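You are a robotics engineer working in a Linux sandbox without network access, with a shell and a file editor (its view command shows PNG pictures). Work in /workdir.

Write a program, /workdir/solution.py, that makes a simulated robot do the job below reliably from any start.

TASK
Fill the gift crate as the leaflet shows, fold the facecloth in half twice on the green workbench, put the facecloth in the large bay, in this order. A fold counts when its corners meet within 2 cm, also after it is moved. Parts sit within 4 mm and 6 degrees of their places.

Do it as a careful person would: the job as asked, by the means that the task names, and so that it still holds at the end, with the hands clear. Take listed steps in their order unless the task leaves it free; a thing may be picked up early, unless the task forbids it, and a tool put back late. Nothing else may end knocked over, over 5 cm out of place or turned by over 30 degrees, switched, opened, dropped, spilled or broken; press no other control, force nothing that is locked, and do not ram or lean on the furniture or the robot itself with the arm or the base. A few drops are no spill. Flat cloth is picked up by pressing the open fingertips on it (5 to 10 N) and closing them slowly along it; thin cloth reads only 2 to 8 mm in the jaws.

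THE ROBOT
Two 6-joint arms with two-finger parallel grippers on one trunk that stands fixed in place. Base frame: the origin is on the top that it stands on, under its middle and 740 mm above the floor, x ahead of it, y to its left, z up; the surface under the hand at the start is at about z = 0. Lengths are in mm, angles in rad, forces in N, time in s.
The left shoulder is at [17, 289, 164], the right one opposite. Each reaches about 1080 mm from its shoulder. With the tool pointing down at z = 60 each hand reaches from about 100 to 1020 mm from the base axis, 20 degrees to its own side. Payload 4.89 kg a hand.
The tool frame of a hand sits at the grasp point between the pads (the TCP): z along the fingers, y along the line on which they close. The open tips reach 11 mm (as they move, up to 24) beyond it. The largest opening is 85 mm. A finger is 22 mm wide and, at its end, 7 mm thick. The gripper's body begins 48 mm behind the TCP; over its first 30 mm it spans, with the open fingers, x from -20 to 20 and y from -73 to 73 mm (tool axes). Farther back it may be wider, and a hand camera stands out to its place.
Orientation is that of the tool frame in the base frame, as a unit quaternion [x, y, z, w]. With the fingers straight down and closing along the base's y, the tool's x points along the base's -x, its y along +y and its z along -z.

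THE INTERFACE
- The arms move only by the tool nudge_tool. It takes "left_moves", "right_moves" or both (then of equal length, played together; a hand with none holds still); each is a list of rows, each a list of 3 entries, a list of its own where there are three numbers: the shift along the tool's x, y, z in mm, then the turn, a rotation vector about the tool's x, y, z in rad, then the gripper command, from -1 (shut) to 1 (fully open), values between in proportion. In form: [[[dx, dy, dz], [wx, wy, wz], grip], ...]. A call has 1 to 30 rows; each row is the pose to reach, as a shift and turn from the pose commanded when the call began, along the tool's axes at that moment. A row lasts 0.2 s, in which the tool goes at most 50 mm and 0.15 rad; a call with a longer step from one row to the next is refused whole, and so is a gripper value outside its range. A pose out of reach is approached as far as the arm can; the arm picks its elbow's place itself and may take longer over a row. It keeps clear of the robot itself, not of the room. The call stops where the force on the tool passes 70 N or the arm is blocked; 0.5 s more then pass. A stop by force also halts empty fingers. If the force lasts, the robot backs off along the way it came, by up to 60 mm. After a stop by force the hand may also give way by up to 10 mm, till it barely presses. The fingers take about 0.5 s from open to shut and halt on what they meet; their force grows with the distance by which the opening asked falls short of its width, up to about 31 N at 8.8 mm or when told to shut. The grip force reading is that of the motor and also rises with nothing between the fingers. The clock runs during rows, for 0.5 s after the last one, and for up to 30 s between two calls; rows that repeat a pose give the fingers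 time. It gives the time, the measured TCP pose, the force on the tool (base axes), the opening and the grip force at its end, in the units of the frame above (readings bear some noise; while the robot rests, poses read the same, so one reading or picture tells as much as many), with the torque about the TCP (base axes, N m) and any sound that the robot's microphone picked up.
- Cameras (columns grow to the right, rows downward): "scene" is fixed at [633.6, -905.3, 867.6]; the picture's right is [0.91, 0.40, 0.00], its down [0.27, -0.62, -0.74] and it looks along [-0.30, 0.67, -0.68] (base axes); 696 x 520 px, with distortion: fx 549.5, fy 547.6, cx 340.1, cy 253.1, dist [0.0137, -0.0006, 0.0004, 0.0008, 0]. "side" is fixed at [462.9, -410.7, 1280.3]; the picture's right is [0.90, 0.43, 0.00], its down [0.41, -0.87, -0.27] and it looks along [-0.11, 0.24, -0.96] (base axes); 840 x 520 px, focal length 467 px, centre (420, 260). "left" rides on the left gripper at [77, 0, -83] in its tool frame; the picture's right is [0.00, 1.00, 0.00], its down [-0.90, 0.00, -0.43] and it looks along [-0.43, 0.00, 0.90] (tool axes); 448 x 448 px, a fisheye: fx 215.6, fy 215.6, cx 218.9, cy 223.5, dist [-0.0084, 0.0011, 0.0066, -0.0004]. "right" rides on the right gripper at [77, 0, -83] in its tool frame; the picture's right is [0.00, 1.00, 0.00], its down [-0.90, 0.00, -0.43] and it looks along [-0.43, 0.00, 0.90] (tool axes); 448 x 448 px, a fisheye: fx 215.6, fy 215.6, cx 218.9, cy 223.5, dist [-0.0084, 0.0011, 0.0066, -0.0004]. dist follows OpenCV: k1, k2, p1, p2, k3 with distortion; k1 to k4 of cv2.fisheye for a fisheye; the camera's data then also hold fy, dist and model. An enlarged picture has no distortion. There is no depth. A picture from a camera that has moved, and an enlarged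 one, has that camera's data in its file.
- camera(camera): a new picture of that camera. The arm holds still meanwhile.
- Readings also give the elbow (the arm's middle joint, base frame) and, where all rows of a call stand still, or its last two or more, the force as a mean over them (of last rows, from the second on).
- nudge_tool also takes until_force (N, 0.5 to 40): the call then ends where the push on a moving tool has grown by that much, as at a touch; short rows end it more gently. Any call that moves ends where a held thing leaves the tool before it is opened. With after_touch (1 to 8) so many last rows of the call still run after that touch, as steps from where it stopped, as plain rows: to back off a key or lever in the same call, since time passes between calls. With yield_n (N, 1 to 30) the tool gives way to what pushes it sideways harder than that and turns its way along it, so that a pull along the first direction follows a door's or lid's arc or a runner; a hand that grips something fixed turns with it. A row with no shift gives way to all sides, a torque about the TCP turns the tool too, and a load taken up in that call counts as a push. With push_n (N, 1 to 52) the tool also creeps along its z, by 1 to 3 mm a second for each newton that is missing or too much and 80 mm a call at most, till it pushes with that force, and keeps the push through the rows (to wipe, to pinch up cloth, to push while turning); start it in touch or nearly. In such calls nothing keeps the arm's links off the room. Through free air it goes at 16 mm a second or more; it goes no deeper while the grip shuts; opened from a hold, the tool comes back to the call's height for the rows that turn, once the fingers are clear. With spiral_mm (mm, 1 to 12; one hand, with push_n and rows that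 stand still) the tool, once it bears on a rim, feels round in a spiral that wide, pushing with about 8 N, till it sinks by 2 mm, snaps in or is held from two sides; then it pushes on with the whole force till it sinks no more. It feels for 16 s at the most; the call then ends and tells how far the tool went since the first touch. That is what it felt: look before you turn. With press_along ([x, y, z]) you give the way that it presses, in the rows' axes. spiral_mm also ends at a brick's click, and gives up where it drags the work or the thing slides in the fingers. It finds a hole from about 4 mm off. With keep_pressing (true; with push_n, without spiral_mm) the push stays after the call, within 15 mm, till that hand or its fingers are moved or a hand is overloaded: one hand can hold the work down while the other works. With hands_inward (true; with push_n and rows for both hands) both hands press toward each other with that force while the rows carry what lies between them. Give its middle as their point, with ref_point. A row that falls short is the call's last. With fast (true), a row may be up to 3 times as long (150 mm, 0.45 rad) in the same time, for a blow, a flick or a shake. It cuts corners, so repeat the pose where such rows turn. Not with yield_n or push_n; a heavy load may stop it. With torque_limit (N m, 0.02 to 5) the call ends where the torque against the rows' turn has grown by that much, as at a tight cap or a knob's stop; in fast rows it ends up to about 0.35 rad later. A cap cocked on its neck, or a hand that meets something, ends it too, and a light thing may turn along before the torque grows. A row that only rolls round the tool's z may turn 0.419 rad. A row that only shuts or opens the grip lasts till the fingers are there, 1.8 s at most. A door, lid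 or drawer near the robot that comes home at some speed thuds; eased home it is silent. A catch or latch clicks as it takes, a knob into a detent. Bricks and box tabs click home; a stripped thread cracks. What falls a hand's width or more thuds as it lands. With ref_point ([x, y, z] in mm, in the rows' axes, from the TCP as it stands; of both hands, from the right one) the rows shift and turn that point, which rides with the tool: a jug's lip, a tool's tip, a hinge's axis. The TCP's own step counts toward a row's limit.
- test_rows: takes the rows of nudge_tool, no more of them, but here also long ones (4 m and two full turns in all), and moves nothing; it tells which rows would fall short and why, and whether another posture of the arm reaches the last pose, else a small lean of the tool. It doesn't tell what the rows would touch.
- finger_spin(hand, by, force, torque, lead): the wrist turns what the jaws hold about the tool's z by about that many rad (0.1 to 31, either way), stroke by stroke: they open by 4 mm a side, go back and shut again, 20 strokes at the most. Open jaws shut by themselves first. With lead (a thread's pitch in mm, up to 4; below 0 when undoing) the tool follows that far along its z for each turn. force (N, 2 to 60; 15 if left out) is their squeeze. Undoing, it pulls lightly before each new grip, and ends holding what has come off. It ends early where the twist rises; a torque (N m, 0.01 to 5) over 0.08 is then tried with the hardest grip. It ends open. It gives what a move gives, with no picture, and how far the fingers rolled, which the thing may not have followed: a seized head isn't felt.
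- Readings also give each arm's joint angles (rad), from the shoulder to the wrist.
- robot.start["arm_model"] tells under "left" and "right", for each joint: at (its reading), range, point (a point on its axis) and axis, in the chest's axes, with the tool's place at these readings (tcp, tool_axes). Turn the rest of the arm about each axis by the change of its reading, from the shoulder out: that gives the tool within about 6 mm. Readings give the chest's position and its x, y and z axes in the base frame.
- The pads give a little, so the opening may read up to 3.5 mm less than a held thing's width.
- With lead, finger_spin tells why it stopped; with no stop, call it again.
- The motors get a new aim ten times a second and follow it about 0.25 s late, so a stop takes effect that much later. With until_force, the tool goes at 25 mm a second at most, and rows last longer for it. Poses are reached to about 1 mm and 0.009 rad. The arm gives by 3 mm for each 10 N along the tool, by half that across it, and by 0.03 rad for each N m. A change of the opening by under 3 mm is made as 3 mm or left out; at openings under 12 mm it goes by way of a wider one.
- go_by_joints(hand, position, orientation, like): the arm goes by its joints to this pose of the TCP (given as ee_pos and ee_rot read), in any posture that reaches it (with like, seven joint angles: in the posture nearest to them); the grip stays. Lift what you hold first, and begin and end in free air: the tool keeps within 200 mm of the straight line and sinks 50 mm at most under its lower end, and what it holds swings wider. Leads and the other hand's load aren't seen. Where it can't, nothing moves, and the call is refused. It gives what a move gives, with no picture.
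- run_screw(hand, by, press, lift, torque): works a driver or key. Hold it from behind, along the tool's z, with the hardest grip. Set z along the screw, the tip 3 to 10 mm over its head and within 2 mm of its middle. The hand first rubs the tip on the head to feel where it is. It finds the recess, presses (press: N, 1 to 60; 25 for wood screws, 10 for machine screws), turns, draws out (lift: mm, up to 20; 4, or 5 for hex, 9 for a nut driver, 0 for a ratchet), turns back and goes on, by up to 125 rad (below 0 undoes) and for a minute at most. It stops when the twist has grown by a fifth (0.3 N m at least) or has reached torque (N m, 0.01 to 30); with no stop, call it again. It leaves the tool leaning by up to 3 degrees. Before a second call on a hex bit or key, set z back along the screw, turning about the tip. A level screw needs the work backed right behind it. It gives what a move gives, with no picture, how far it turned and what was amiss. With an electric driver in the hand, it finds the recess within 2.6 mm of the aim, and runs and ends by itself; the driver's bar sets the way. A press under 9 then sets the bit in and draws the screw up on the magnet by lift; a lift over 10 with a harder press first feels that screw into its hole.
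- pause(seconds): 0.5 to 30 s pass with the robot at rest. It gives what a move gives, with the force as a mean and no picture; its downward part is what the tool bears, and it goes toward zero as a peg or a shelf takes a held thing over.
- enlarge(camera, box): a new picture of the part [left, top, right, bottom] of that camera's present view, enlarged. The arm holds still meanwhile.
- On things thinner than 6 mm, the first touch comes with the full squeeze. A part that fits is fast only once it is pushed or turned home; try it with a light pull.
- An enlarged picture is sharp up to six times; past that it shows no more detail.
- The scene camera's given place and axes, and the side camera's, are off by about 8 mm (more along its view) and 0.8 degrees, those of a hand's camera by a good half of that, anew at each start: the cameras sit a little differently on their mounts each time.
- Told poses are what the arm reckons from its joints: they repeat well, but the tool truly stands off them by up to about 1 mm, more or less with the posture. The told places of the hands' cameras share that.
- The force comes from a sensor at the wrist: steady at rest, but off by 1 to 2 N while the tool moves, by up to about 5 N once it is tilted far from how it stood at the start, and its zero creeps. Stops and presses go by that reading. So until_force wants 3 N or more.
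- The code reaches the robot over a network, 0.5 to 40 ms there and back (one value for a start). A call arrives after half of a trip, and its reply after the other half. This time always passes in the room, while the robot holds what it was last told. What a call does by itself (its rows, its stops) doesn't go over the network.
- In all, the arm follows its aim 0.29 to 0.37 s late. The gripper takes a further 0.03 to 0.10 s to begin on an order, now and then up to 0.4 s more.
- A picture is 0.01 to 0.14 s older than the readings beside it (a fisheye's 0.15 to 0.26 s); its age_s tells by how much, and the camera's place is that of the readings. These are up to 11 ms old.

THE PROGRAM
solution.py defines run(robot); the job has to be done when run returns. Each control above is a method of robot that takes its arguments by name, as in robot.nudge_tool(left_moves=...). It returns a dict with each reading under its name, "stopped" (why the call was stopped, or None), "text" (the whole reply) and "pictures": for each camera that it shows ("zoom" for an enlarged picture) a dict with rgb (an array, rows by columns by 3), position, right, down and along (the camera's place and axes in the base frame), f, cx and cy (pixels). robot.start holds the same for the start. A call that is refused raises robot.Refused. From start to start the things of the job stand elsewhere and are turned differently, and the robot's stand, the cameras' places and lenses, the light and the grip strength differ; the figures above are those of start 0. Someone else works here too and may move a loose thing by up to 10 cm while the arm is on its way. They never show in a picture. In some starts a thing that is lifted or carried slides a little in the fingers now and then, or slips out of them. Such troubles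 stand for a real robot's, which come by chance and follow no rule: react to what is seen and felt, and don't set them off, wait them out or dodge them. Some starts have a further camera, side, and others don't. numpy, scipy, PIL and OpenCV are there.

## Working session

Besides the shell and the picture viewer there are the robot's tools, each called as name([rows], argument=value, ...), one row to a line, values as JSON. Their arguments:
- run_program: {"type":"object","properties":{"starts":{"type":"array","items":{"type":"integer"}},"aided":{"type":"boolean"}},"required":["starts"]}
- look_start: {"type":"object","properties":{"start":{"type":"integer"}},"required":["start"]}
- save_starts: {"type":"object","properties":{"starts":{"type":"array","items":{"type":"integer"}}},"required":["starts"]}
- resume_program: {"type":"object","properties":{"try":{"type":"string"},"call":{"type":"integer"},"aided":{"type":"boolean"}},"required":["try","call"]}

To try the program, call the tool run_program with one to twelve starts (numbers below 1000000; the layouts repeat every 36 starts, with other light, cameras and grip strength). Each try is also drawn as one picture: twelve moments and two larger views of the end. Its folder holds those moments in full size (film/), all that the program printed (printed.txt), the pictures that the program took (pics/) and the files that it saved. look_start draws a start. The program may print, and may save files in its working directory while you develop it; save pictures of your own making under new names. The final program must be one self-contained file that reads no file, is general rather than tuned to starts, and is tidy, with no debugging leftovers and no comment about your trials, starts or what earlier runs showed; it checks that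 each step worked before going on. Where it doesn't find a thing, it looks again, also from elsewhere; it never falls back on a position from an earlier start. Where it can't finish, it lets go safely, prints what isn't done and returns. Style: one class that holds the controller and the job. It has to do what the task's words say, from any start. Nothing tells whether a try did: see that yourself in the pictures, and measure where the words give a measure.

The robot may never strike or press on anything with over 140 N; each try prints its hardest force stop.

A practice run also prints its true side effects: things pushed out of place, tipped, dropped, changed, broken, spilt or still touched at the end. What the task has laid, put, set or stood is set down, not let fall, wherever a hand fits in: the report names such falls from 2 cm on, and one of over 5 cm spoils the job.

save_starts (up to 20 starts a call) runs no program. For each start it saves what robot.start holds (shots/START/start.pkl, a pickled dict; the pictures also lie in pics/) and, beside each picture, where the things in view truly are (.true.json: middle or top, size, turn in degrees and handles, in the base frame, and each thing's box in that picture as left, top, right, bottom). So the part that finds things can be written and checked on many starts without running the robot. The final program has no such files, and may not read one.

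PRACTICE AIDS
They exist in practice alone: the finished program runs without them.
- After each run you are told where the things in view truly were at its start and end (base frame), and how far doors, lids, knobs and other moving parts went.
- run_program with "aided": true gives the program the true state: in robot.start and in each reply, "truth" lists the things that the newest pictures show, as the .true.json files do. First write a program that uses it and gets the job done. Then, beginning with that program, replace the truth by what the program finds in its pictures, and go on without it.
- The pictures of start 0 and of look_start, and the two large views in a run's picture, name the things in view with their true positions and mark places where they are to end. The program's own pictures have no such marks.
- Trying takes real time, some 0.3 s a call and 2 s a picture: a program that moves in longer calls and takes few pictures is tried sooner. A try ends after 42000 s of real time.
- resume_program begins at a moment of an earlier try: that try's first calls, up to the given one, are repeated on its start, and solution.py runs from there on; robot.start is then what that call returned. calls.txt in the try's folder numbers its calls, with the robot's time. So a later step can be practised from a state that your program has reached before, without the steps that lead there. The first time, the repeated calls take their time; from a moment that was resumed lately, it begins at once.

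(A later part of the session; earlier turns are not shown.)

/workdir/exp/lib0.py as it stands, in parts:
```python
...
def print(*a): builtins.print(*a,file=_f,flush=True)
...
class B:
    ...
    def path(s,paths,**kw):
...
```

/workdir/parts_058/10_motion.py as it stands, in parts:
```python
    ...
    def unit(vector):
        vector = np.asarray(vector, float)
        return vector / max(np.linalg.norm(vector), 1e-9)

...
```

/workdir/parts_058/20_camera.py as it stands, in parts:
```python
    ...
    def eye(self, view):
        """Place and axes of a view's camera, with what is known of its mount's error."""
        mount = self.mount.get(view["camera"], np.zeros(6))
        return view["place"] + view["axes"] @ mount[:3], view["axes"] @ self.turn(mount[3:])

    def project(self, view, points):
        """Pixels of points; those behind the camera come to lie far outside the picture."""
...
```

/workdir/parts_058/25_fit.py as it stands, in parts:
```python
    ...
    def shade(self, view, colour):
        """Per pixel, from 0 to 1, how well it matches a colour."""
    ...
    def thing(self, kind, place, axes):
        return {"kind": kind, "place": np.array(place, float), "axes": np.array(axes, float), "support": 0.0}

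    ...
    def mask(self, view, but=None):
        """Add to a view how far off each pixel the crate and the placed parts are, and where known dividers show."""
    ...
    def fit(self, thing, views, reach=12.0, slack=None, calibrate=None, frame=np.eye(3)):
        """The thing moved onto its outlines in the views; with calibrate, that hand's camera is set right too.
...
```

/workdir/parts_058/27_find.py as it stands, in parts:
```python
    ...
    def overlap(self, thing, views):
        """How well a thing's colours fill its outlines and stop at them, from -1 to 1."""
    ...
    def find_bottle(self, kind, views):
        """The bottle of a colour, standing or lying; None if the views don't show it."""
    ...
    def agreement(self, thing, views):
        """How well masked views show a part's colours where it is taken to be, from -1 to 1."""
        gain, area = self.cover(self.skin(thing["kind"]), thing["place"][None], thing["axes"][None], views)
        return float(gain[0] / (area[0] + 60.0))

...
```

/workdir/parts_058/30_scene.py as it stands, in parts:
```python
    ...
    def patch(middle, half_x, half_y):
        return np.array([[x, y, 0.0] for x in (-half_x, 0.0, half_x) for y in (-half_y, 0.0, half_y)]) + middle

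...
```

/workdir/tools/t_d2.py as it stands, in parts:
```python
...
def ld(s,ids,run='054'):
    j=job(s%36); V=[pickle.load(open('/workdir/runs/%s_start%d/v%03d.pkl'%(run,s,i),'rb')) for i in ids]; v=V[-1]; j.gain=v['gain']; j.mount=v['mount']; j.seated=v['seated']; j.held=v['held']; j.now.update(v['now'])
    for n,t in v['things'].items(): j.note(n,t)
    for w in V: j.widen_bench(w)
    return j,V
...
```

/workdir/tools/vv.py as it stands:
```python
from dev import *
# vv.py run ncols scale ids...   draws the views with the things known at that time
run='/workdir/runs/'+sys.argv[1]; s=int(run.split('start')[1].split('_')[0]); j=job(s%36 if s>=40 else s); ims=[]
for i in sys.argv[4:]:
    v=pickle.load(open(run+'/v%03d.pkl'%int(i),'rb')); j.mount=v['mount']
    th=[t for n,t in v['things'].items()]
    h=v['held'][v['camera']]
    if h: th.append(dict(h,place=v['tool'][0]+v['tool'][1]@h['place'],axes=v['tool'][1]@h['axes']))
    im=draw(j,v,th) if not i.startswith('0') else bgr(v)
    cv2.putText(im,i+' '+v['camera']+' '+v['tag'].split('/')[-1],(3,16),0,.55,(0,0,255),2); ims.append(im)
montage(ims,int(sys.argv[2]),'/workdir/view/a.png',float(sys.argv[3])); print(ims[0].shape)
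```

```bash
cd /workdir/runs; sed -n "205,330p" 058_start1/log.txt | grep -v "leaflet\|= \[\|clear_round\|= False\|dig_out" | cut -c1-190
```

```text
     carried v96 short@[460.4, 22.9, 83.4] z[0.013, 0.001, 1.0] yaw-175.4 sup0.67 moved [0.12, 0.15, -1.82] gap 4.1 TRUE [460.0, 23.0, 83.0] yaw 5.0 tilt 180
DROP short [460.5, 23.1, 83.4] rel [-96.89, 24.71, 83.36]
PRINT Trying again: the left arm was stopped: scripted
  > seat call 337 t 515.0 left ['short', -97.0, 25.0, 0.0] 1
     note v98 crate crate@[558.4, 6.8, -0.1] z[0.001, -0.002, 1.0] yaw6.5 sup0.96 TRUE [558.0, 7.0, 20.0] yaw 97.0 tilt 0
     carried v100 short@[462.3, 23.6, 68.4] z[-0.712, -0.057, 0.7] yaw-175.4 sup0.74 moved [1.46, -0.06, -16.94] gap 4.1 TRUE [462.0, 24.0, 68.0] yaw 5.0 tilt 135
     note v102 crate crate@[558.5, 7.4, -0.6] z[0.001, -0.002, 1.0] yaw6.5 sup0.93 TRUE [558.0, 7.0, 20.0] yaw 97.0 tilt 0
     carried v104 short@[459.6, 21.4, 62.7] z[0.001, -0.001, 1.0] yaw-173.6 sup0.84 moved [0.31, 0.29, 0.92] gap 4.1 TRUE [459.0, 21.0, 63.0] yaw 7.0 tilt 180
    > lower call 356 t 529.5 left ['short', -97.0, 25.0, 0.0] 1 [486.0, 23.9, 87.9, -0.09, 0.78, 0.11] [-0.09, -0.19, 0.11]
       STOP 357  the force on the tool changed by as much as was a [486.1, 24.0, 85.6, -0.09, 0.78, 0.11] [-2.2, 1.4, 0.1]
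      > rub call 357 t 531.0 left 1.5 1.2 0.0 [486.1, 24.0, 85.6, -0.09, 0.78, 0.11] [-0.13, -0.15, 0.17]
       STOP 359  the force on the tool changed by as much as was a [486.2, 23.8, 85.6, -0.09, 0.78, 0.11] [-2.1, 1.7, 0.2]
      > rub call 359 t 536.6 left 1.5 1.2 0.0 [486.2, 23.8, 85.6, -0.09, 0.78, 0.11] [-0.19, -0.14, 0.19]
       STOP 361  the force on the tool changed by as much as was a [486.6, 23.9, 82.8, -0.09, 0.78, 0.11] [-2.4, 1.0, 0.6]
      > rub call 361 t 542.3 left 2.0 1.2 0.0 [486.6, 23.9, 82.8, -0.09, 0.78, 0.11] [-0.13, -0.22, 0.13]
       STOP 363  the force on the tool changed by as much as was a [485.9, 23.6, 81.6, -0.09, 0.78, 0.11] [-2.7, 0.9, 0.2]
      > rub call 363 t 547.9 left 2.0 1.2 0.0 [485.9, 23.6, 81.6, -0.09, 0.78, 0.11] [-0.14, -0.09, 0.14]
       STOP 366  the force on the tool changed by as much as was a [485.4, 23.6, 61.3, -0.09, 0.78, 0.11] [-2.9, 0.2, -0.2]
    > withdraw call 366 t 556.0 left ['short', -97.0, 25.0, 0.0] 1
       note v106 crate crate@[558.8, 7.6, -0.7] z[0.001, -0.002, 1.0] yaw6.4 sup0.94 TRUE [558.0, 7.0, 20.0] yaw 96.0 tilt 0
       carried v108 short@[460.7, 21.2, 35.2] z[-0.059, -0.01, 0.998] yaw-173.6 sup0.53 moved [1.22, 0.17, 0.12] gap 4.1 TRUE [459.0, 21.0, 35.0] yaw 7.0 tilt 180
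       note v110 crate crate@[557.6, 7.6, -0.8] z[0.001, -0.002, 1.0] yaw6.5 sup0.93 TRUE [557.0, 7.0, 20.0] yaw 97.0 tilt 0
       carried v112 short@[459.0, 20.9, 67.2] z[0.055, 0.004, 0.999] yaw-173.7 sup0.83 moved [-1.0, 0.09, -0.19] gap 4.1 TRUE [458.0, 21.0, 67.0] yaw 7.0 tilt 177
     note v114 crate crate@[557.6, 7.7, -0.8] z[0.002, -0.002, 1.0] yaw6.5 sup0.93 TRUE [557.0, 7.0, 20.0] yaw 97.0 tilt 0
     carried v116 short@[458.2, 21.0, 61.4] z[0.009, 0.004, 1.0] yaw-173.4 sup0.84 moved [-0.17, -0.16, 0.04] gap 4.1 TRUE [457.0, 21.0, 61.0] yaw 7.0 tilt 179
    > lower call 390 t 569.6 left ['short', -97.0, 25.0, 0.0] 1 [484.7, 24.1, 88.5, -0.09, 0.78, 0.12] [-0.11, -0.16, 0.09]
       STOP 392  the force on the tool changed by as much as was a [484.2, 23.9, 60.9, -0.09, 0.78, 0.12] [-2.7, 1.2, 0.2]
    > withdraw call 392 t 574.8 left ['short', -97.0, 25.0, 0.0] 1
       note v118 crate crate@[557.7, 7.7, -0.8] z[0.001, -0.002, 1.0] yaw6.5 sup0.94 TRUE [557.0, 7.0, 20.0] yaw 97.0 tilt 0
       carried v120 short@[459.3, 21.6, 34.9] z[-0.059, -0.011, 0.998] yaw-173.3 sup0.52 moved [1.1, 0.32, 0.2] gap 4.1 TRUE [458.0, 21.0, 35.0] yaw 7.0 tilt 180
       note v122 crate crate@[555.9, 7.5, -0.7] z[0.001, -0.002, 1.0] yaw6.6 sup0.93 TRUE [555.0, 7.0, 20.0] yaw 97.0 tilt 0
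       carried v124 short@[457.5, 20.6, 67.2] z[0.059, 0.004, 0.998] yaw-173.7 sup0.81 moved [-0.78, -0.39, -0.39] gap 4.1 TRUE [456.0, 20.0, 67.0] yaw 7.0 tilt 177
     note v126 crate crate@[555.7, 7.5, -0.7] z[0.002, -0.002, 1.0] yaw6.6 sup0.93 TRUE [555.0, 7.0, 20.0] yaw 97.0 tilt 0
     carried v128 short@[457.4, 20.8, 60.8] z[-0.003, 0.002, 1.0] yaw-173.4 sup0.78 moved [-0.14, 0.1, 0.15] gap 4.1 TRUE [457.0, 21.0, 61.0] yaw 7.0 tilt 180
    > lower call 416 t 588.5 left ['short', -97.0, 25.0, 0.0] 1 [482.8, 23.3, 88.1, -0.09, 0.79, 0.12] [-0.11, -0.17, 0.12]
       STOP 417  the force on the tool changed by as much as was a [483.1, 23.5, 81.2, -0.09, 0.8, 0.12] [-2.4, 0.7, 0.4]
      > rub call 417 t 590.8 left 1.5 1.2 0.0 [483.1, 23.5, 81.2, -0.09, 0.8, 0.12] [-0.07, -0.17, 0.09]
       STOP 420  the force on the tool changed by as much as was a [482.5, 23.7, 61.0, -0.09, 0.79, 0.12] [-3.6, 0.8, 0.6]
    > withdraw call 420 t 599.0 left ['short', -97.0, 25.0, 0.0] 1
       note v130 crate crate@[555.6, 7.7, -0.6] z[0.001, -0.003, 1.0] yaw6.6 sup0.94 TRUE [555.0, 7.0, 20.0] yaw 97.0 tilt 0
       carried v132 short@[457.1, 21.2, 35.0] z[-0.062, -0.011, 0.998] yaw-173.3 sup0.54 moved [0.75, 0.19, 0.17] gap 4.1 TRUE [456.0, 21.0, 35.0] yaw 7.0 tilt 180
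       note v134 crate crate@[553.7, 7.9, -0.8] z[0.001, -0.002, 1.0] yaw6.7 sup0.93 TRUE [553.0, 7.0, 20.0] yaw 97.0 tilt 0
       carried v136 short@[455.0, 21.0, 66.6] z[0.065, 0.005, 0.998] yaw-173.4 sup0.81 moved [-0.75, -0.22, -0.24] gap 4.1 TRUE [454.0, 21.0, 67.0] yaw 7.0 tilt 176
     note v138 crate crate@[553.6, 7.8, -0.8] z[0.002, -0.002, 1.0] yaw6.7 sup0.93 TRUE [553.0, 7.0, 20.0] yaw 97.0 tilt 0
     carried v140 short@[454.3, 21.7, 61.3] z[0.002, -0.007, 1.0] yaw-173.3 sup0.85 moved [-0.0, 0.14, -0.18] gap 4.1 TRUE [453.0, 21.0, 62.0] yaw 7.0 tilt 180
    > lower call 444 t 612.5 left ['short', -97.0, 25.0, 0.0] 1 [480.2, 23.4, 88.0, -0.09, 0.8, 0.12] [-0.14, -0.24, 0.17]
       STOP 445  the force on the tool changed by as much as was a [480.2, 23.4, 84.2, -0.09, 0.8, 0.12] [-2.6, 1.3, 0.6]
      > rub call 445 t 614.4 left 1.5 1.2 0.0 [480.2, 23.4, 84.2, -0.09, 0.8, 0.12] [-0.14, -0.17, 0.18]
       STOP 448  the force on the tool changed by as much as was a [479.3, 23.2, 61.0, -0.09, 0.8, 0.12] [-3.0, 0.7, 0.2]
    > withdraw call 448 t 623.0 left ['short', -97.0, 25.0, 0.0] 1
       note v142 crate crate@[552.9, 7.1, -0.7] z[0.001, -0.003, 1.0] yaw6.8 sup0.94 TRUE [552.0, 7.0, 20.0] yaw 97.0 tilt 0
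       carried v144 short@[454.4, 20.5, 34.9] z[-0.046, -0.01, 0.999] yaw-173.5 sup0.54 moved [1.24, -0.25, 0.29] gap 4.1 TRUE [452.0, 21.0, 35.0] yaw 7.0 tilt 180
       note v146 crate crate@[551.6, 7.3, -0.9] z[0.001, -0.002, 1.0] yaw6.9 sup0.93 TRUE [551.0, 7.0, 20.0] yaw 97.0 tilt 0
       carried v148 short@[452.7, 20.5, 67.2] z[0.054, 0.008, 0.998] yaw-173.5 sup0.84 moved [-1.25, -0.02, -0.65] gap 4.1 TRUE [452.0, 20.0, 68.0] yaw 7.0 tilt 177
PRINT Trying again: the short divider does not go into its place
  > set_down call 462 t 632.2 left
     STOP 465  the force on the tool changed by as much as was a [557.8, 45.5, 55.9, 0.77, 0.11, 1.71] [-0.4, -0.1, 3.4]
     note v148 short 0 short@[553.8, 72.3, 29.6] z[0.145, -0.989, 0.004] yaw-87.0 sup0.00 TRUE [554.0, 73.0, 28.0] yaw -107.0 tilt 90
  > pick call 467 t 647.7 short
    > inspect call 467 t 647.7 short 0
       note v151 short 0 short@[555.2, 72.5, 26.6] z[0.157, -0.988, -0.0] yaw-168.0 sup0.97 TRUE [554.0, 73.0, 28.0] yaw -107.0 tilt 90
    > drag call 476 t 659.9 short 0
    > lift call 476 t 659.9 short 0 ['..', '..', '..']
       note v152 short 0 short@[555.3, 72.5, 26.6] z[0.15, -0.989, 0.0] yaw-175.4 sup0.97 TRUE [554.0, 73.0, 28.0] yaw -107.0 tilt 90
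      > take call 480 t 669.1 left short@[555.3, 72.5, 26.6] z[0.15, -0.989, 0.0] yaw-175.4 sup0.97 .. [555.28, 72.51, 53.13, 0.0, -0.0, -1.42]
         shut [555.1, 73.1, 54.1, 0.0, 0.0, -1.43] 4.1 [-0.2, 0.1, -0.2]
         shut [555.1, 73.1, 54.1, 0.0, 0.0, -1.43] 4.1 [-0.3, 0.2, -0.4]
      = left
    = left
  > hand_over call 486 t 679.0 left
     carried v154 short@[528.9, -32.7, 186.4] z[0.734, -0.0, -0.68] yaw-0.0 sup0.52 moved [2.26, -0.29, 1.38] gap 4.1 TRUE [528.0, -32.0, 186.0] yaw 0.0 tilt 45
    > take call 492 t 693.8 right short@[528.9, -32.7, 186.4] z[0.734, -0.0, -0.68] yaw-0.0 sup0.00 .. [514.27, -32.68, 199.95, -0.0, -0.82, -0.0]
       shut [514.9, -32.5, 200.0, 0.0, -0.83, 0.0] 28.3 [-0.4, 2.0, 0.4]
       shut [514.9, -32.5, 200.0, 0.0, -0.83, 0.0] 28.3 [-0.3, 1.8, 0.5]
PRINT Trying again: the fingers did not get the short divider
  > hand_over call 497 t 716.1 left
     carried v156 short@[522.0, -23.7, 185.9] z[0.514, 0.513, -0.687] yaw45.7 sup0.65 moved [0.34, -1.0, 0.63] gap 4.1 TRUE [522.0, -23.0, 185.0] yaw 46.0 tilt 44
    > take call 503 t 730.9 right short@[522.0, -23.7, 185.9] z[0.514, 0.513, -0.687] yaw45.7 sup0.00 .. [511.77, -33.96, 199.62, 0.57, -0.58, 0.79]
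       shut [511.7, -33.4, 199.6, 0.58, -0.58, 0.79] 27.6 [-2.0, 0.5, -0.4]
       shut [511.7, -33.4, 199.6, 0.58, -0.58, 0.79] 27.6 [-2.3, 0.5, -0.1]
PRINT Trying again: the fingers did not get the short divider
  > hand_over call 508 t 752.9 left
     carried v158 short@[504.4, -21.9, 184.4] z[0.515, -0.514, 0.686] yaw135.1 sup0.72 moved [2.76, 0.97, -0.89] gap 4.1 TRUE [505.0, -22.0, 184.0] yaw 135.0 tilt 131
    > take call 514 t 769.1 right short@[504.4, -21.9, 184.4] z[0.515, -0.514, 0.686] yaw135.1 sup0.00 .. [514.71, -32.16, 198.09, 0.58, 0.58, -0.78]
       shut [514.8, -32.4, 198.1, 0.57, 0.57, -0.78] 27.6 [0.1, -1.2, -0.5]
       shut [514.8, -32.4, 198.1, 0.57, 0.57, -0.78] 27.6 [0.0, -1.4, -0.6]
PRINT Trying again: the fingers did not get the short divider
  > set_down call 519 t 790.7 left
     STOP 523  the force on the tool changed by as much as was a [560.6, 7.1, 54.4, 0.02, 0.02, -0.78] [0.3, 0.5, 0.8]
     note v158 short 0 short@[561.6, 8.0, 28.1] z[0.708, -0.706, 0.001] yaw63.0 sup0.00 TRUE [561.0, 8.0, 28.0] yaw -158.0 tilt 90
  > pick call 525 t 808.7 short
    > inspect call 525 t 808.7 short 0
       note v161 short 0 short@[561.6, 8.3, 26.6] z[0.706, -0.708, -0.0] yaw-58.8 sup0.98 TRUE [561.0, 8.0, 28.0] yaw -158.0 tilt 90
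    > drag call 534 t 822.5 short 0
    > lift call 534 t 822.5 short 0 ['..', '..', '..']
       note v162 short 0 short@[561.6, 8.2, 26.6] z[0.707, -0.707, -0.0] yaw-102.9 sup0.95 TRUE [561.0, 8.0, 28.0] yaw -158.0 tilt 90
      > take call 537 t 829.1 left short@[561.6, 8.2, 26.6] z[0.707, -0.707, -0.0] yaw-102.9 sup0.95 .. [561.57, 8.18, 53.08, 0.0, -0.0, -0.79]
         shut [561.3, 8.8, 53.6, 0.01, -0.0, -0.79] 4.1 [-0.2, 0.6, 0.2]
         shut [561.3, 8.8, 53.6, 0.01, -0.0, -0.79] 4.1 [-0.1, 0.4, 0.4]
      = left
    = left
  > hand_over call 543 t 838.9 left
     carried v164 short@[528.2, -32.8, 187.0] z[0.744, -0.0, -0.668] yaw0.0 sup0.53 moved [1.62, 0.01, 2.12] gap 4.1 TRUE [527.0, -32.0, 187.0] yaw 0.0 tilt 46
    > take call 548 t 847.7 right short@[528.2, -32.8, 187.0] z[0.744, -0.0, -0.668] yaw0.0 sup0.00 .. [513.34, -32.78, 200.39, -0.0, -0.84, 0.0]
       shut [514.2, -32.1, 199.9, 0.0, -0.84, 0.0] 28.3 [-1.5, 1.9, -0.3]
       shut [514.2, -32.1, 199.9, 0.0, -0.84, 0.0] 28.3 [-1.4, 1.9, -0.1]
PRINT Trying again: the fingers did not get the short divider
  > hand_over call 553 t 869.5 left
```

```bash
cd /workdir/runs; f() { sed -n "$2" 058_start$1/log.txt | grep -v "leaflet\|= \[\|clear_round\|= False\|dig_out\|= right\|= left\|> pick\|> inspect\|> drag\|crate crate\|> lift\|> survey" | uniq | sed 's/the force on the tool changed by as much as was a//' | cut -c1-175; }; f 6 174,260p; echo =====; f 9 491,540p
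```

```text
SOUND 278 heard: thud
DROP short [507.7, -83.5, 200.3] rel [0.28, 19.25, 201.04]
PRINT Trying again: the left arm was stopped: scripted
      > add_parts call 289 t 427.9 ['..', '..', '..'] True
         note v80 short 0 short@[463.6, -87.0, 30.4] z[-0.998, 0.069, 0.0] yaw-84.4 sup0.92 TRUE [464.0, -88.0, 28.0] yaw 86.0 tilt 90
       note v83 short 0 short@[463.9, -87.0, 28.9] z[-0.997, 0.079, 0.003] yaw-31.9 sup0.97 TRUE [464.0, -88.0, 28.0] yaw 86.0 tilt 90
       note v84 short 0 short@[463.9, -87.0, 28.9] z[-0.997, 0.075, 0.002] yaw-77.4 sup0.97 TRUE [464.0, -88.0, 28.0] yaw 86.0 tilt 90
      > take call 301 t 450.8 right short@[463.9, -87.0, 28.9] z[-0.997, 0.075, 0.002] yaw-77.4 sup0.97 .. [463.91, -87.1, 55.39, 0.01, 0.0, -0.07]
         shut [463.7, -87.5, 55.7, 0.01, 0.0, -0.08] 3.9 [0.5, 1.0, -0.1]
         shut [463.7, -87.5, 55.7, 0.01, 0.0, -0.08] 3.9 [0.5, 1.3, 0.0]
  > hand_over call 307 t 459.7 right
     carried v86 short@[475.8, -149.7, 192.0] z[-0.607, 0.604, 0.516] yaw-44.4 sup0.78 moved [-0.62, 3.58, 6.37] gap 3.9 TRUE [476.0, -152.0, 185.0] yaw 136.0 tilt 46
    > take call 312 t 469.0 left short@[475.8, -149.7, 192.0] z[-0.607, 0.604, 0.516] yaw-44.4 sup0.00 .. [463.66, -137.59, 202.29, -0.73, -0.73, -0.78]
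       shut [461.7, -137.1, 202.8, -0.73, -0.73, -0.78] 16.5 [-8.3, -0.1, 2.0]
       shut [461.7, -137.1, 202.8, -0.73, -0.73, -0.78] 16.5 [-7.9, -0.2, 1.5]
PRINT Trying again: the fingers did not get the short divider
  > set_down call 317 t 485.5 right
     STOP 321   [522.4, -113.8, 58.0, 0.17, 0.16, -0.78] [1.2, 1.0, 0.2]
     note v86 short 0 short@[515.6, -103.9, 35.8] z[-0.71, 0.704, -0.002] yaw-150.5 sup0.00 TRUE [513.0, -103.0, 28.0] yaw -135.0 tilt 90
       note v89 short 0 short@[513.2, -102.3, 28.8] z[-0.704, 0.71, 0.004] yaw173.5 sup0.95 TRUE [513.0, -103.0, 28.0] yaw -135.0 tilt 90
       note v90 short 0 short@[513.1, -102.3, 28.7] z[-0.707, 0.708, 0.002] yaw172.4 sup0.96 TRUE [513.0, -103.0, 28.0] yaw -135.0 tilt 90
      > take call 335 t 521.0 right short@[513.1, -102.3, 28.7] z[-0.707, 0.708, 0.002] yaw172.4 sup0.96 .. [513.2, -102.34, 55.18, 0.0, 0.0, -0.79]
         shut [513.0, -102.3, 54.8, 0.01, 0.0, -0.78] 3.9 [0.5, 0.3, 0.1]
         shut [513.0, -102.3, 54.8, 0.01, 0.0, -0.78] 3.9 [0.3, 0.6, 0.3]
  > hand_over call 341 t 529.7 right
     carried v92 short@[486.9, -161.1, 182.5] z[-0.648, 0.657, 0.385] yaw135.4 sup0.70 moved [10.99, -8.24, -2.1] gap 3.9 TRUE [475.0, -152.0, 184.0] yaw 135.0 tilt 46
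    > take call 346 t 538.4 left short@[486.9, -161.1, 182.5] z[-0.648, 0.657, 0.385] yaw135.4 sup0.00 .. [473.92, -148.0, 190.17, -0.84, -0.83, -0.79]
       shut [473.1, -148.1, 191.1, -0.84, -0.82, -0.79] 29.7 [-6.8, -5.0, -0.7]
       shut [473.1, -148.1, 191.1, -0.84, -0.82, -0.79] 29.7 [-6.9, -5.1, -0.5]
PRINT Trying again: the fingers did not get the short divider
  > hand_over call 351 t 559.6 right
    > back_out call 351 t 559.6 left
     carried v94 short@[465.9, -144.4, 180.2] z[-0.313, -0.31, -0.898] yaw44.9 sup0.43 moved [7.04, 5.18, -1.57] gap 3.9 TRUE [459.0, -153.0, 168.0] yaw 45.0 tilt 130
    > take call 358 t 580.1 left short@[465.9, -144.4, 180.2] z[-0.313, -0.31, -0.898] yaw44.9 sup0.00 .. [472.18, -138.23, 198.12, -0.32, 0.32, -2.36]
       shut [472.8, -138.6, 198.0, -0.33, 0.32, -2.36] 15.9 [-0.5, -2.1, 1.8]
       shut [472.8, -138.6, 198.0, -0.33, 0.32, -2.36] 15.9 [-1.0, -2.7, 1.7]
PRINT Trying again: the fingers did not get the short divider
  > hand_over call 363 t 596.5 right
     carried v96 short@[452.0, -157.5, 168.8] z[-0.564, -0.562, -0.605] yaw44.9 sup0.76 moved [-6.76, -7.46, -13.16] gap 3.9 TRUE [451.0, -159.0, 170.0] yaw 45.0 tilt 128
    > take call 370 t 612.8 left short@[452.0, -157.5, 168.8] z[-0.564, -0.562, -0.605] yaw44.9 sup0.00 .. [463.29, -146.28, 180.88, -0.65, 0.65, -2.36]
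       shut [464.0, -146.4, 180.5, -0.65, 0.65, -2.36] 16.5 [-2.9, -3.3, 1.8]
       shut [464.0, -146.4, 180.5, -0.65, 0.65, -2.36] 16.5 [-2.9, -3.0, 2.3]
PRINT Trying again: the fingers did not get the short divider
  > set_down call 375 t 629.5 right
     STOP 380   [510.3, -169.4, 55.1, 0.01, 0.0, 0.79] [0.3, 1.1, 0.8]
     note v96 short 0 short@[511.0, -168.2, 25.9] z[-0.707, -0.707, -0.004] yaw93.1 sup0.00 TRUE [511.0, -169.0, 28.0] yaw 8.0 tilt 90
       note v99 short 0 short@[511.4, -168.7, 28.6] z[0.701, 0.713, -0.001] yaw-173.2 sup0.97 TRUE [511.0, -169.0, 28.0] yaw 8.0 tilt 90
       note v100 short 0 short@[511.4, -168.7, 28.5] z[0.702, 0.713, 0.0] yaw135.0 sup0.97 TRUE [511.0, -169.0, 28.0] yaw 8.0 tilt 90
      > take call 394 t 667.5 right short@[511.4, -168.7, 28.5] z[0.702, 0.713, 0.0] yaw135.0 sup0.97 .. [511.45, -168.8, 55.02, 0.0, 0.0, 0.79]
=====
SOUND 731 heard: thud
DROP purple [426.7, 52.6, 169.7] rel [-71.82, 50.98, 169.62]
PRINT Trying again: the right arm was stopped: scripted
      > back_out call 740 t 1162.6 right
      > add_parts call 741 t 1163.8 ['..', '..'] True
      > add_parts call 750 t 1174.5 ['..', '..', '..'] True
      > add_parts call 759 t 1185.0 ['..', '..', '..'] True
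         note v200 purple 0 purple@[147.2, -60.7, 59.6] z[0.465, -0.693, 0.551] yaw-121.6 sup0.44 TRUE [492.0, 54.0, 33.0] yaw -134.0 tilt 0
    > make_room call 759 t 1185.0 [['right', [161.3, -80.16, 85.79, 0.47, 0.36, -1.06]], ['right', [190.15, -117.58, 156.45, 0.47, 0.36, -1.06]]]
         shut [160.6, -89.4, 262.5, 0.54, -0.43, -1.39] 3.2 [1.1, 0.3, -0.4]
        = True
      > back_out call 770 t 1219.4 left
      > back_out call 774 t 1225.4 left
PRINT Trying again: the purple jar is no longer where it was seen
      > add_parts call 785 t 1241.1 ['..', '..', '..'] True
      > add_parts call 794 t 1252.5 ['..', '..', '..'] True
      > add_parts call 803 t 1263.4 ['..', '..', '..'] True
      > add_parts call 813 t 1277.3 ['..', '..', '..'] True
      > add_parts call 819 t 1288.9 ['..', '..'] True
PRINT Trying again: the purple jar was not found
      > add_parts call 829 t 1303.2 ['..', '..', '..'] True
      > add_parts call 838 t 1315.8 ['..', '..', '..'] True
      > add_parts call 847 t 1327.8 ['..', '..', '..'] True
      > add_parts call 856 t 1339.8 ['..', '..', '..'] True
      > add_parts call 862 t 1349.8 ['..', '..'] True
PRINT Trying again: the purple jar was not found
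      > add_parts call 872 t 1365.5 ['..', '..', '..'] True
      > add_parts call 881 t 1377.1 ['..', '..', '..'] True
      > add_parts call 890 t 1386.6 ['..', '..', '..'] True
      > add_parts call 899 t 1397.3 ['..', '..', '..'] True
      > add_parts call 906 t 1409.1 ['..', '..'] True
PRINT Trying again: the purple jar was not found
      > add_parts call 916 t 1422.8 ['..', '..', '..'] True
```

```bash
cd /workdir/tools; cat ../parts/27_find.py; cat t_d2.py | head -30; grep -n "def shade" -A22 ../parts/20_camera.py;  grep -n "def balance" -A16 ../parts/20_camera.py
```

```text
    # ------------------------------------------------------------------ finding things

    def evidence(self, views, points, colour):
        """How well points match a colour, as a mean over the views; nan where none shows them."""
        total, count = 0.0, 0.0
        for view in views:
            seen = self.visible(view, points)
            total = total + seen * self.sample(self.shade(view, colour), self.project(view, points))
            count = count + seen
        return np.where(count > 0, total / np.maximum(count, 1), np.nan)

    def search_level(self, kind, views, region, probes):
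        """The best level pose of a large thing, by probes (points, colour, weight) on and around it."""
        places = np.array(list(itertools.product(np.arange(*region[0], 16.0), np.arange(*region[1], 16.0), [0.0])))
        found = []
        for yaw in np.arange(-0.6, 0.61, 0.1):
            axes = self.turn(UP * yaw)
            scores = sum(weight * np.nan_to_num(self.evidence(views, places[:, None] + points @ axes.T, colour), nan=0.4).mean(axis=1)
                         for points, colour, weight in probes)
            found.append((scores.max(), self.thing(kind, places[scores.argmax()], axes)))
        found.sort(key=lambda entry: -entry[0])
        return max((self.fit(thing, views, 24.0, SLACK_COARSE) for _, thing in found[:3]), key=lambda thing: thing["support"])

    def find_crate(self, views):
        ring = np.array([[x, y, 0.0] for x in np.linspace(-1, 1, 5) for y in np.linspace(-1, 1, 5) if max(abs(x), abs(y)) == 1])
        probes = [(ring * 113.0 + UP * 40.0, "wood", 1.0), (ring * 60.0, "wood", 0.5), (ring * 145.0 + UP * 30.0, "wood", -1.0)]
        return self.search_level("crate", views, ((330.0, 720.0), (-330.0, 260.0)), probes)

    def find_leaflet(self, views):
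        (front, _), (back, top) = LEAFLET_FACE
        across, rise = np.linspace(-195.0, 195.0, 9), np.linspace(0.03, 0.95, 5)

        def face(spots):
            return np.array([[front + (back - front) * share, y, top * share] for y, share in spots])

        inside = face([(y, share) for y in across for share in rise[[0, -1]]] + [(y, share) for y in across[[0, -1]] for share in rise])
        beside = face([(y, share) for y in (-230.0, 230.0) for share in rise / 2])
        before = np.array([[front + 14.0, y, 0.0] for y in across])
        probes = [(inside, "white", 1.0), (inside, "bench", -1.0), (beside, "bench", 0.7), (before, "bench", 0.7)]
        return self.search_level("leaflet", views, ((60.0, 400.0), (-330.0, 260.0)), probes)

    def blobs(self, view, colour, least, most):
        """Patches of a colour over the bench, of an area between these: their pixels, the largest first."""
        mask = cv2.morphologyEx((self.shade(view, colour) > 0.5).astype(np.uint8), cv2.MORPH_CLOSE, np.ones((3, 3)))
        count, labels, stats, _ = cv2.connectedComponentsWithStats(mask)
        found = []
        for label in sorted(range(1, count), key=lambda label: -stats[label, 4])[:12]:
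            pixels = np.argwhere(labels == label)[:, ::-1]
            point = self.on_level(view, pixels.mean(axis=0), 25.0)
            area = len(pixels) * ((point - self.eye(view)[0]) @ view["axes"][:, 2] / view["f"][0])**2
            if least < area < most and 80.0 < point[0] < 860.0 and abs(point[1]) < 780.0:
                found.append(pixels)
        return found

    def overlap(self, thing, views):
        """How well a thing's colours fill its outlines and stop at them, from -1 to 1."""
        inside, around = [], []
        for view in views:
            for points, colour in self.shape(thing["kind"]):
                middle = points.mean(axis=0)
                own, normals = self.silhouette(view, thing, points)
                own, normals = (values[self.visible(view, self.placed(thing, own))] for values in (own, normals))
                if len(own):
                    shade = self.shade(view, colour)
                    inside.append(self.sample(shade, self.project(view, self.placed(thing, middle + 0.7 * (own - middle)))))
                    if colour != "white":
                        around.append(self.sample(shade, self.project(view, self.placed(thing, own)) + 4.0 * normals))
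        if not around:
            return -1.0
        return float(np.concatenate(inside).mean() - np.concatenate(around).mean())

    def find_bottle(self, kind, views):
        """The bottle of a colour, standing or lying; None if the views don't show it."""
        radius, shoulder, _, _, height = BOTTLES[kind]
        standing, lying = [], []
        for view in views:
            for pixels in self.blobs(view, kind, 100.0, 9000.0)[:3]:
                for z, flip in itertools.product(np.linspace(0.0, shoulder + 8.0, 6), (0.0, np.pi)):
                    place = self.on_level(view, pixels.mean(axis=0), z + flip / np.pi * (height - shoulder))
                    standing.append(self.thing(kind, [*place[:2], height / 2 + 3.0], self.turn([flip, 0.0, 0.0])))
                for yaw, z in itertools.product(np.arange(0.0, 2 * np.pi, np.pi / 8), (radius + 3.0, radius + CRATE_RIM)):
                    axes = self.turn(UP * yaw) @ self.turn([0.0, np.pi / 2, 0.0])
                    place = self.on_level(view, pixels.mean(axis=0), z) + axes[:, 2] * (height - shoulder) * 0.4
                    lying.append(self.thing(kind, place, axes))
        guesses = [guess for guesses in (standing, lying) for guess in sorted(guesses, key=lambda guess: -self.overlap(guess, views))[:4]]
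        fits = [self.fit(guess, views, 12.0) for guess in guesses + self.search(kind, views)]
        for _ in range(2):
            fits = sorted(filter(self.rests, fits), key=lambda thing: -thing["support"] - 0.5 * self.overlap(thing, views))[:1]
            fits += [self.fit(self.reversed(thing), views, 8.0) for thing in fits]
        return next((thing for thing in fits[:1] if thing["support"] > 0.45), None)

    def reversed(self, bottle):
        """A bottle with its cap at the other end of the same body."""
        _, shoulder, neck, _, height = BOTTLES[bottle["kind"]]
        return dict(bottle, place=self.placed(bottle, UP * ((shoulder + neck) / 2 - height)), axes=bottle["axes"] * [1.0, -1.0, -1.0])

    def skin(self, kind):
        """Points spread over a part, in its own frame: for each colour the points and their outward normals, as long as their areas."""
        chance, skins = np.random.default_rng(0), []
        for points, colour in self.shape(kind):
            hull = ConvexHull(points)
            facets = points[hull.simplices]
            areas = np.linalg.norm(np.cross(facets[:, 1] - facets[:, 0], facets[:, 2] - facets[:, 0]), axis=1) / 2
            if kind in BOTTLES:
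                areas[np.abs(facets[:, :, 2] - BOTTLES[kind][2] + BOTTLES[kind][4] / 2).max(axis=1) < 0.1] = 0.0
            count = 40 if colour == "white" else 120
            chosen = np.searchsorted(np.cumsum(areas), (np.arange(count) + 0.5) / count * areas.sum())
            skins.append((np.einsum("ij,ijk->ik", chance.dirichlet(np.ones(3), count), facets[chosen]),
                          hull.equations[chosen, :3] * areas.sum() / count, colour))
        return skins

    def cover(self, skins, places, axes, views):
        """For poses of a part: by how much the area that shows its colours outweighs the rest, and all the area that tells."""
        gain, area = 0.0, 1.0
        for view, (points, normals, colour) in itertools.product(views, skins):
            eye, eye_axes = self.eye(view)
            points = places[:, None] + points @ axes.transpose(0, 2, 1)
            sights = np.einsum("nij,ni->nj", axes, eye - places)
            facing = np.maximum(sights @ normals.T / np.linalg.norm(sights, axis=1, keepdims=True), 0.0)
            pixels = self.project(view, points)
            facing = facing * ((points - eye) @ eye_axes[:, 2] < self.sample(view["depth"], np.round(pixels)) + 7.0)
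            match = self.sample(self.shade(view, colour), pixels)
            against = 1.0 - match
            if colour == "brown":
                match = match * (1.0 - self.sample(view["known"], pixels))
            elif colour == "white":
                match = 0.3 * match
            else:
                against = against * (0.6 - 0.4 * self.sample(self.shade(view, "white"), pixels))
            gain, area = gain + (facing * (match - against)).sum(axis=1), area + (facing * (match + against)).sum(axis=1)
        return gain / len(views), area / len(views)

    def agreement(self, thing, views):
        """How well masked views show a part's colours where it is taken to be, from -1 to 1."""
        gain, area = self.cover(self.skin(thing["kind"]), thing["place"][None], thing["axes"][None], views)
        return float(gain[0] / (area[0] + 60.0))

    def search(self, kind, views):
        """The pose of a part, however it stands, lies or leans, that covers most of its colour in masked views; as a list, empty if none does."""
        skins, spots = self.skin(kind), []
        for view in views:
            colour = skins[0][2]
            free = (self.shade(view, colour) * (1.0 - view["known"] * (colour == "brown")) > 0.5).astype(np.uint8)
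            pixels = np.argwhere(cv2.morphologyEx(free, cv2.MORPH_OPEN, np.ones((2, 2))))[:, ::-1]
            if len(pixels):
                spots.append(self.on_level(view, self.chance.choice(pixels, 1000), self.chance.uniform(2.0, 65.0, (1000, 1))))
        spots = np.concatenate(spots + [np.zeros((0, 3))])
        places = spots[[self.on_bench(spot) for spot in spots]]
        if not len(places):
            return []
        axes = Rotation.random(len(places), random_state=0).as_matrix()
        corners = np.concatenate([points for points, _ in self.shape(kind)])[::1 if kind in DIVIDERS else 5]
        swing = 30.0 / np.maximum(np.linalg.norm(corners[:, None] * (1.0 - np.eye(3)), axis=2).max(axis=0), 30.0)

        def merit(places, axes):
            lowest = places[:, 2] + (axes[:, 2] @ corners.T).min(axis=1)
            return self.cover(skins, places, axes, views)[0] - 40.0 * (np.maximum(-lowest, 0.0) + np.maximum(lowest - CRATE_RIM, 0.0))

        merits = merit(places, axes)
        for count, spread in ((240, 14.0), (120, 9.0), (60, 6.0), (30, 4.0), (16, 2.5), (16, 1.5)):
            places, axes, merits = (values[np.argsort(-merits)[:count]] for values in (places, axes, merits))
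            for _ in range(25):
                steps = self.chance.normal(0.0, spread, (len(places), 6)) * (self.chance.random((len(places), 6)) < 0.6)
                tried = places + steps[:, :3] * 0.7, axes @ self.turn(steps[:, 3:] * swing / 25.0)
                gains = merit(*tried)
                better = gains > merits
                places[better], axes[better], merits[better] = tried[0][better], tried[1][better], gains[better]
        return [self.thing(kind, places[merits.argmax()], axes[merits.argmax()])] if merits.max() > 150.0 else []

    def on_bench(self, point):
        """Whether a point is over the bench, and not just on the leaflet's picture."""
        return self.bench_room(point) > -10.0 and not self.inside(self.things["leaflet"], point * [1.0, 1.0, 0.0] + UP * 20.0, -2.0)

    def rests(self, thing):
        """Whether a part could be where it seems to be."""
        return -12.0 < self.corners(thing)[:, 2].min() < CRATE_RIM + 15.0 and self.on_bench(thing["place"])

    def squared(self, thing):
        """A part turned to the nearest way in which it can rest on level ground."""
        up = thing["axes"][2]
        if thing["kind"] in BOTTLES and abs(up[2]) < 0.7:
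            square = self.unit(up * [1.0, 1.0, 0.0])
        else:
            square = np.sign(up) * (np.abs(up) == np.abs(up).max())
        swing = np.cross(thing["axes"] @ square, UP)
        return dict(thing, axes=self.turn(self.unit(swing) * np.arcsin(np.linalg.norm(swing))) @ thing["axes"])

    def settled(self, thing, views, reach):
        """A loose part fitted freely or as resting squarely on the bench or the board, whichever the views bear out."""
        thing = self.slid(self.fit(thing, views, reach, SLACK_NEAR), views)
        squared = self.squared(thing)
        lowest = self.corners(squared)[:, 2].min()
        fits = [self.fit(dict(squared, place=thing["place"] + UP * (z - lowest)), views, reach, SLACK_RESTING)
                for z in np.linspace(0.0, BOARD_TOP, 3)]
        best = max(fits, key=lambda thing: thing["support"])
        free = max((self.fit(guess, views, reach, SLACK_NEAR) for guess in (thing, best)), key=lambda thing: thing["support"])
        return free if free["support"] > best["support"] + 0.06 and self.corners(free)[:, 2].min() > -3.0 else best

    def slid(self, thing, views):
        """A long divider shifted along itself to where the views show its ends; any other thing as it is."""
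        if thing["kind"] != "long":
            return thing
        length, _, height = DIVIDERS["long"]
        along = np.arange(-220.0, 220.5, 1.0)
        lines = self.placed(thing, [[[x, 0.0, z] for x in along] for z in (3.0 - height, height - 3.0)])
        brown = np.nan_to_num(self.evidence(views, lines, "brown").min(axis=0) - 0.4)
        shifts = np.arange(-70.0, 70.5, 1.0)
        beyond = np.abs(along - shifts[:, None]) - length
        scores = (-np.sign(beyond) * (np.abs(beyond) < 25.0)) @ brown - 0.03 * np.abs(shifts)
        return dict(thing, place=self.placed(thing, [shifts[scores.argmax()], 0.0, 0.0]))

    def divider_guesses(self, views):
        """Standing and lying dividers wherever the views agree on something brown."""
        grid = np.stack(np.meshgrid(np.arange(100.0, 820.0, 2.5), np.arange(-720.0, 420.0, 2.5), [0.0], indexing="ij"), axis=-1)[:, :, 0]
        maps = [np.nan_to_num(self.evidence(views, grid + UP * z, "brown")) for z in (6.0, 18.0, 25.0, 32.0)]
        guesses = []
        for footprint, height, tilt in ((np.mean(maps[1:], axis=0), 22.0, 0.0), (maps[0], 7.0, np.pi / 2)):
            for threshold in (0.4, 0.7):
                labels, count = ndimage.label(ndimage.gaussian_filter(footprint, 0.7) > threshold, np.ones((3, 3)))
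                for label in range(1, count + 1):
                    points = grid[labels == label, :2].astype(np.float32)
                    if len(points) < 10:
                        continue
                    middle, sides, angle = cv2.minAreaRect(points)
                    yaw = np.radians(angle) + (np.pi / 2 if sides[1] > sides[0] else 0.0)
                    if 25.0 < max(sides) < 300.0 and min(sides) < 70.0 and (min(sides) > 20.0 or not tilt):
                        kind = "long" if max(sides) > 100.0 else "short"
                        spare = max(DIVIDERS[kind][0] - max(sides) / 2 - 10.0, 0.0)
                        for slide, swing in itertools.product({-spare, 0.0, spare}, {0.0, tilt * (kind == "short")}):
                            guesses.append(self.thing(kind, np.r_[middle, height] + slide * self.heading(yaw),
                                                      self.turn(UP * (yaw + swing)) @ self.turn([tilt, 0.0, 0.0])))
        return guesses

    def find_dividers(self, views):
        """All dividers that the views show, the surest first."""
        fits = [self.fit(guess, views, 9.0) for guess in self.divider_guesses(views) if self.overlap(guess, views) > 0.1]
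        found = []
        for thing in sorted(fits, key=lambda thing: -thing["support"] - self.overlap(thing, views) - 0.3 * (thing["kind"] == "long")):
            sure = thing["support"] > 0.5 or thing["support"] + self.overlap(thing, views) > 1.0
            if sure and self.rests(thing) and not any(self.inside(other, thing["place"], 19.0) for other in found):
                found.append(thing)
        return found

    def find_stray(self, kind, views, guesses=()):
        """A part that may lie anyhow, in masked views; None if they don't show it."""
        if kind in BOTTLES:
            return next((self.settled(thing, views, 8.0) for thing in [self.find_bottle(kind, views)] if thing), None)
        found = self.search(kind, views)
        found += [self.settled(guess, views, 5.0) for guess in [*found, *guesses]]
        merits = [self.agreement(thing, views) + 0.5 * thing["support"] if self.rests(thing) else 0.0 for thing in found]
        return found[np.argmax(merits)] if max(merits, default=0.0) > 0.65 else None

    def inside(self, thing, point, margin):
        own = np.concatenate([points for points, _ in self.shape(thing["kind"])])
        local = (point - thing["place"]) @ thing["axes"]
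        return bool(np.all((local > own.min(axis=0) - margin) & (local < own.max(axis=0) + margin)))
from dev import *
def ld(s,ids,run='054'):
    j=job(s%36); V=[pickle.load(open('/workdir/runs/%s_start%d/v%03d.pkl'%(run,s,i),'rb')) for i in ids]; v=V[-1]; j.gain=v['gain']; j.mount=v['mount']; j.seated=v['seated']; j.held=v['held']; j.now.update(v['now'])
    for n,t in v['things'].items(): j.note(n,t)
    for w in V: j.widen_bench(w)
    return j,V
if __name__=='__main__':
    j,V=ld(27,(14,15,16))
    for g in j.divider_guesses(V):
        f=j.fit(g,V,9.); print(g['kind'],g['place'],g['axes'][:,0],'ov %.2f'%j.overlap(g,V),'->',f['place'],'sup %.2f ov %.2f'%(f['support'],j.overlap(f,V)),j.rests(f))
    for s,ids in ((61,(49,50)),(20,(22,23)),(27,(28,29)),(13,(25,26))):
        j,V=ld(s,ids); c=j.things['crate']['place']
        print(s,[ (v['camera'],(j.eye(v)[0]-c).round(),v['tag'][-10:]) for v in V])
    j,V=ld(20,(23,)); v=V[0]; j.shade(v,'brown'); H=np.dstack(v['hsv'])
    for p in ((232,150),(240,190),(250,230),(258,260),(225,120),(300,380),(200,400)): print(p,H[p[1],p[0]])
    j,V=ld(20,(22,)); v=V[0]; j.shade(v,'brown'); H=np.dstack(v['hsv'])
    for p in ((232,100),(232,250),(200,420),(150,410),(260,400)): print(p,H[p[1],p[0]])
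```

```bash
cd /workdir/tools; rm -f ../view/a.png; python3 vv.py 058_start9 3 0.6 0193 0194 0203 0204 0205 0199; ls ../view/a.png
```

```text
(448, 448, 3)
../view/a.png
```

View /workdir/view/a.png

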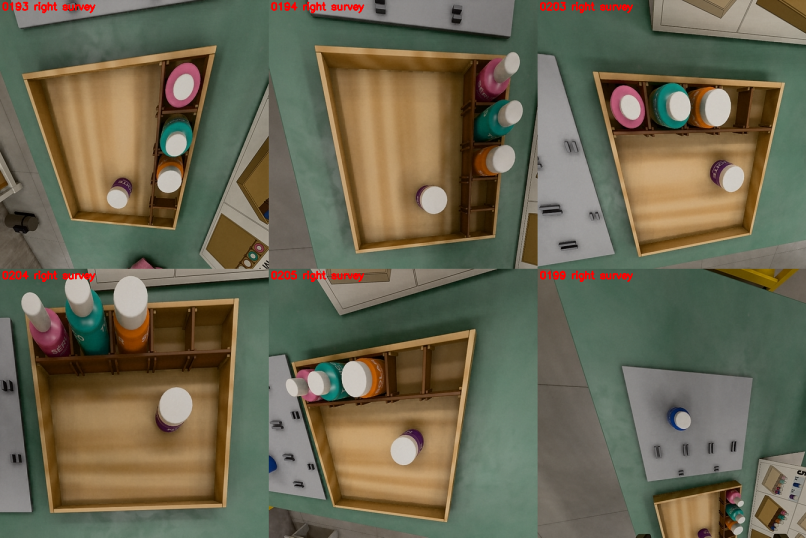

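```bash
cd /workdir/tools; grep -n "def shade" -A24 ../parts/*.py | cut -d- -f3- ; grep -n "def mask" -A28 ../parts/*.py | cut -d- -f3-; cat > /tmp/q.py <<'EOF'
import sys; sys.path.insert(0,'/workdir/tools')
from t_d2 import *
j,V=ld(9,(203,204,205),'058'); j.bench=cv2.convexHull(j.patch(np.array([300,80,0.]),395,595)[:,:2].astype(np.float32))[:,0]
T=j.thing('purple',[492,54,33.],np.eye(3))
V=[j.mask(v) for v in V]
for v in V:
    sh=j.shade(v,'purple'); H=np.dstack(v['hsv']); e=j.eye(v)[0]; d=j.unit((e-T['place'])*[1,1,0])
    for z in (8,15,25,35): 
        p=j.project(v,np.array([492,54,z])+20*d).round().astype(int); print(z,H[p[1],p[0]].round(2),sh[p[1],p[0]].round(2),end=' | ')
    print()
f=j.fit(T,V,12.); print(f['place'],f['support'],j.overlap(f,V),j.agreement(f,V)); print(j.find_bottle('purple',V))
EOF
python3 /tmp/q.py
```

```text
../parts/25_fit.py:16:    def shade(self, view, colour):
        """Per pixel, from 0 to 1, how well it matches a colour."""
        if "hsv" not in view:
            view["smooth"] = cv2.GaussianBlur(view["rgb"].astype(np.float32), (0, 0), 0.7)
            balanced = view["smooth"] * (self.gain[view["camera"]] / 255.0).astype(np.float32)
            view["hsv"] = cv2.split(cv2.cvtColor(balanced, cv2.COLOR_RGB2HSV))
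        if colour not in view:
            hue, saturation, value = view["hsv"]
            middle, spread, least = COLOURS[colour]
            if colour in ("wood", "brown"):
                hue = hue - 4.0 * self.ramp(saturation, 0.6, 1.0)
            if colour == "brown":
                hue = hue - np.clip(hue - middle, 0.0, 8.0 * self.ramp(value, 0.36, 0.2))
            match = self.ramp(abs(self.wrap(hue, middle, 360.0) - middle), spread + 2.0, spread - 2.0)
            match = match * self.ramp(saturation, least - 0.05, least + 0.05) * self.ramp(value, 0.05, 0.13)
            if colour == "white":
                match = self.ramp(saturation, 0.27, 0.19) * self.ramp(value, 0.3, 0.45)
            elif colour == "orange":
                match = match * self.ramp(saturation + value, 1.3, 1.42)
            elif colour == "brown":
                match = match * self.ramp(saturation + value, 1.48, 1.36)
            view[colour] = match.astype(np.float32)
        return view[colour]

    # ------------------------------------------------------------------ fitting shapes to pictures
../parts/25_fit.py:84:    def mask(self, view, but=None):
        """Add to a view how far off each pixel the crate and the placed parts are, and where known dividers show."""
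        crate, eye = self.things["crate"], self.eye(view)[0]
        size = view["rgb"].shape[1::-1]
        rays = self.rays(view, np.stack(np.meshgrid(*(np.arange(0.5, side, 2.0) for side in size)), axis=-1))

        def depth(thing, boxes):
            return np.min([self.entry((eye - thing["place"]) @ thing["axes"], rays @ thing["axes"], *box) for box in boxes], axis=0)

        def bounds(thing):
            return [(points.mean(axis=0), np.ptp(points, axis=0) / 2 + [1.5, 5.0 if thing["kind"] == "long" else 1.5, 1.5])
                    for points, _ in self.shape(thing["kind"])]

        x, y, z = CRATE_HALF
        walls = depth(crate, [box for side in (-1.0, 1.0) for box in (((side * (x - 3.0), 0.0, z), (3.5, y, z)), ((0.0, side * (y - 3.0), z), (x, 3.5, z)))])
        placed = [self.goal(step) for step in self.seated]
        dividers = [thing for thing in placed + [self.things[name] for name in self.loose() if name != but] if thing["kind"] in DIVIDERS]
        brown = np.min([walls + 1.0] + [depth(thing, bounds(thing)) for thing in dividers], axis=0) < walls
        view["depth"] = cv2.resize(np.min([np.minimum(walls, 5000.0)] + [depth(thing, bounds(thing)) for thing in placed], axis=0).astype(np.float32),
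                                   size, interpolation=cv2.INTER_NEAREST)
        view["known"] = cv2.resize(brown.astype(np.float32), size)
        return view

    def visible(self, view, points):
        """Which points lie inside the picture and are hidden neither by the gripper nor by what is masked in it."""
        pixels, (eye, eye_axes) = self.project(view, points), self.eye(view)
        seen = np.all((pixels > 3.0) & (pixels < np.array(view["rgb"].shape[1::-1]) - 4.0), axis=-1)
        place, axes = view["tool"]
        for middle, half in self.hand_boxes(view["gap"]):
8 [32.05  0.42  0.53] 0.0 | 15 [329.43   0.67   0.2 ] 0.0 | 25 [338.86   0.39   0.31] 0.0 | 35 [352.04   0.22   0.51] 0.0 | 
8 [16.16  0.6   0.25] 0.0 | 15 [328.38   0.76   0.18] 0.0 | 25 [318.57   0.74   0.19] 0.0 | 35 [330.47   0.57   0.25] 0.0 | 
8 [333.61   0.53   0.24] 0.0 | 15 [303.87   0.7    0.22] 0.0 | 25 [296.45   0.71   0.24] 0.0 | 35 [307.93   0.5    0.3 ] 0.0 | 
[492.84  55.78  33.85] 0.5464285714285714 0.44938749074935913 -0.2533655176109716
None
```

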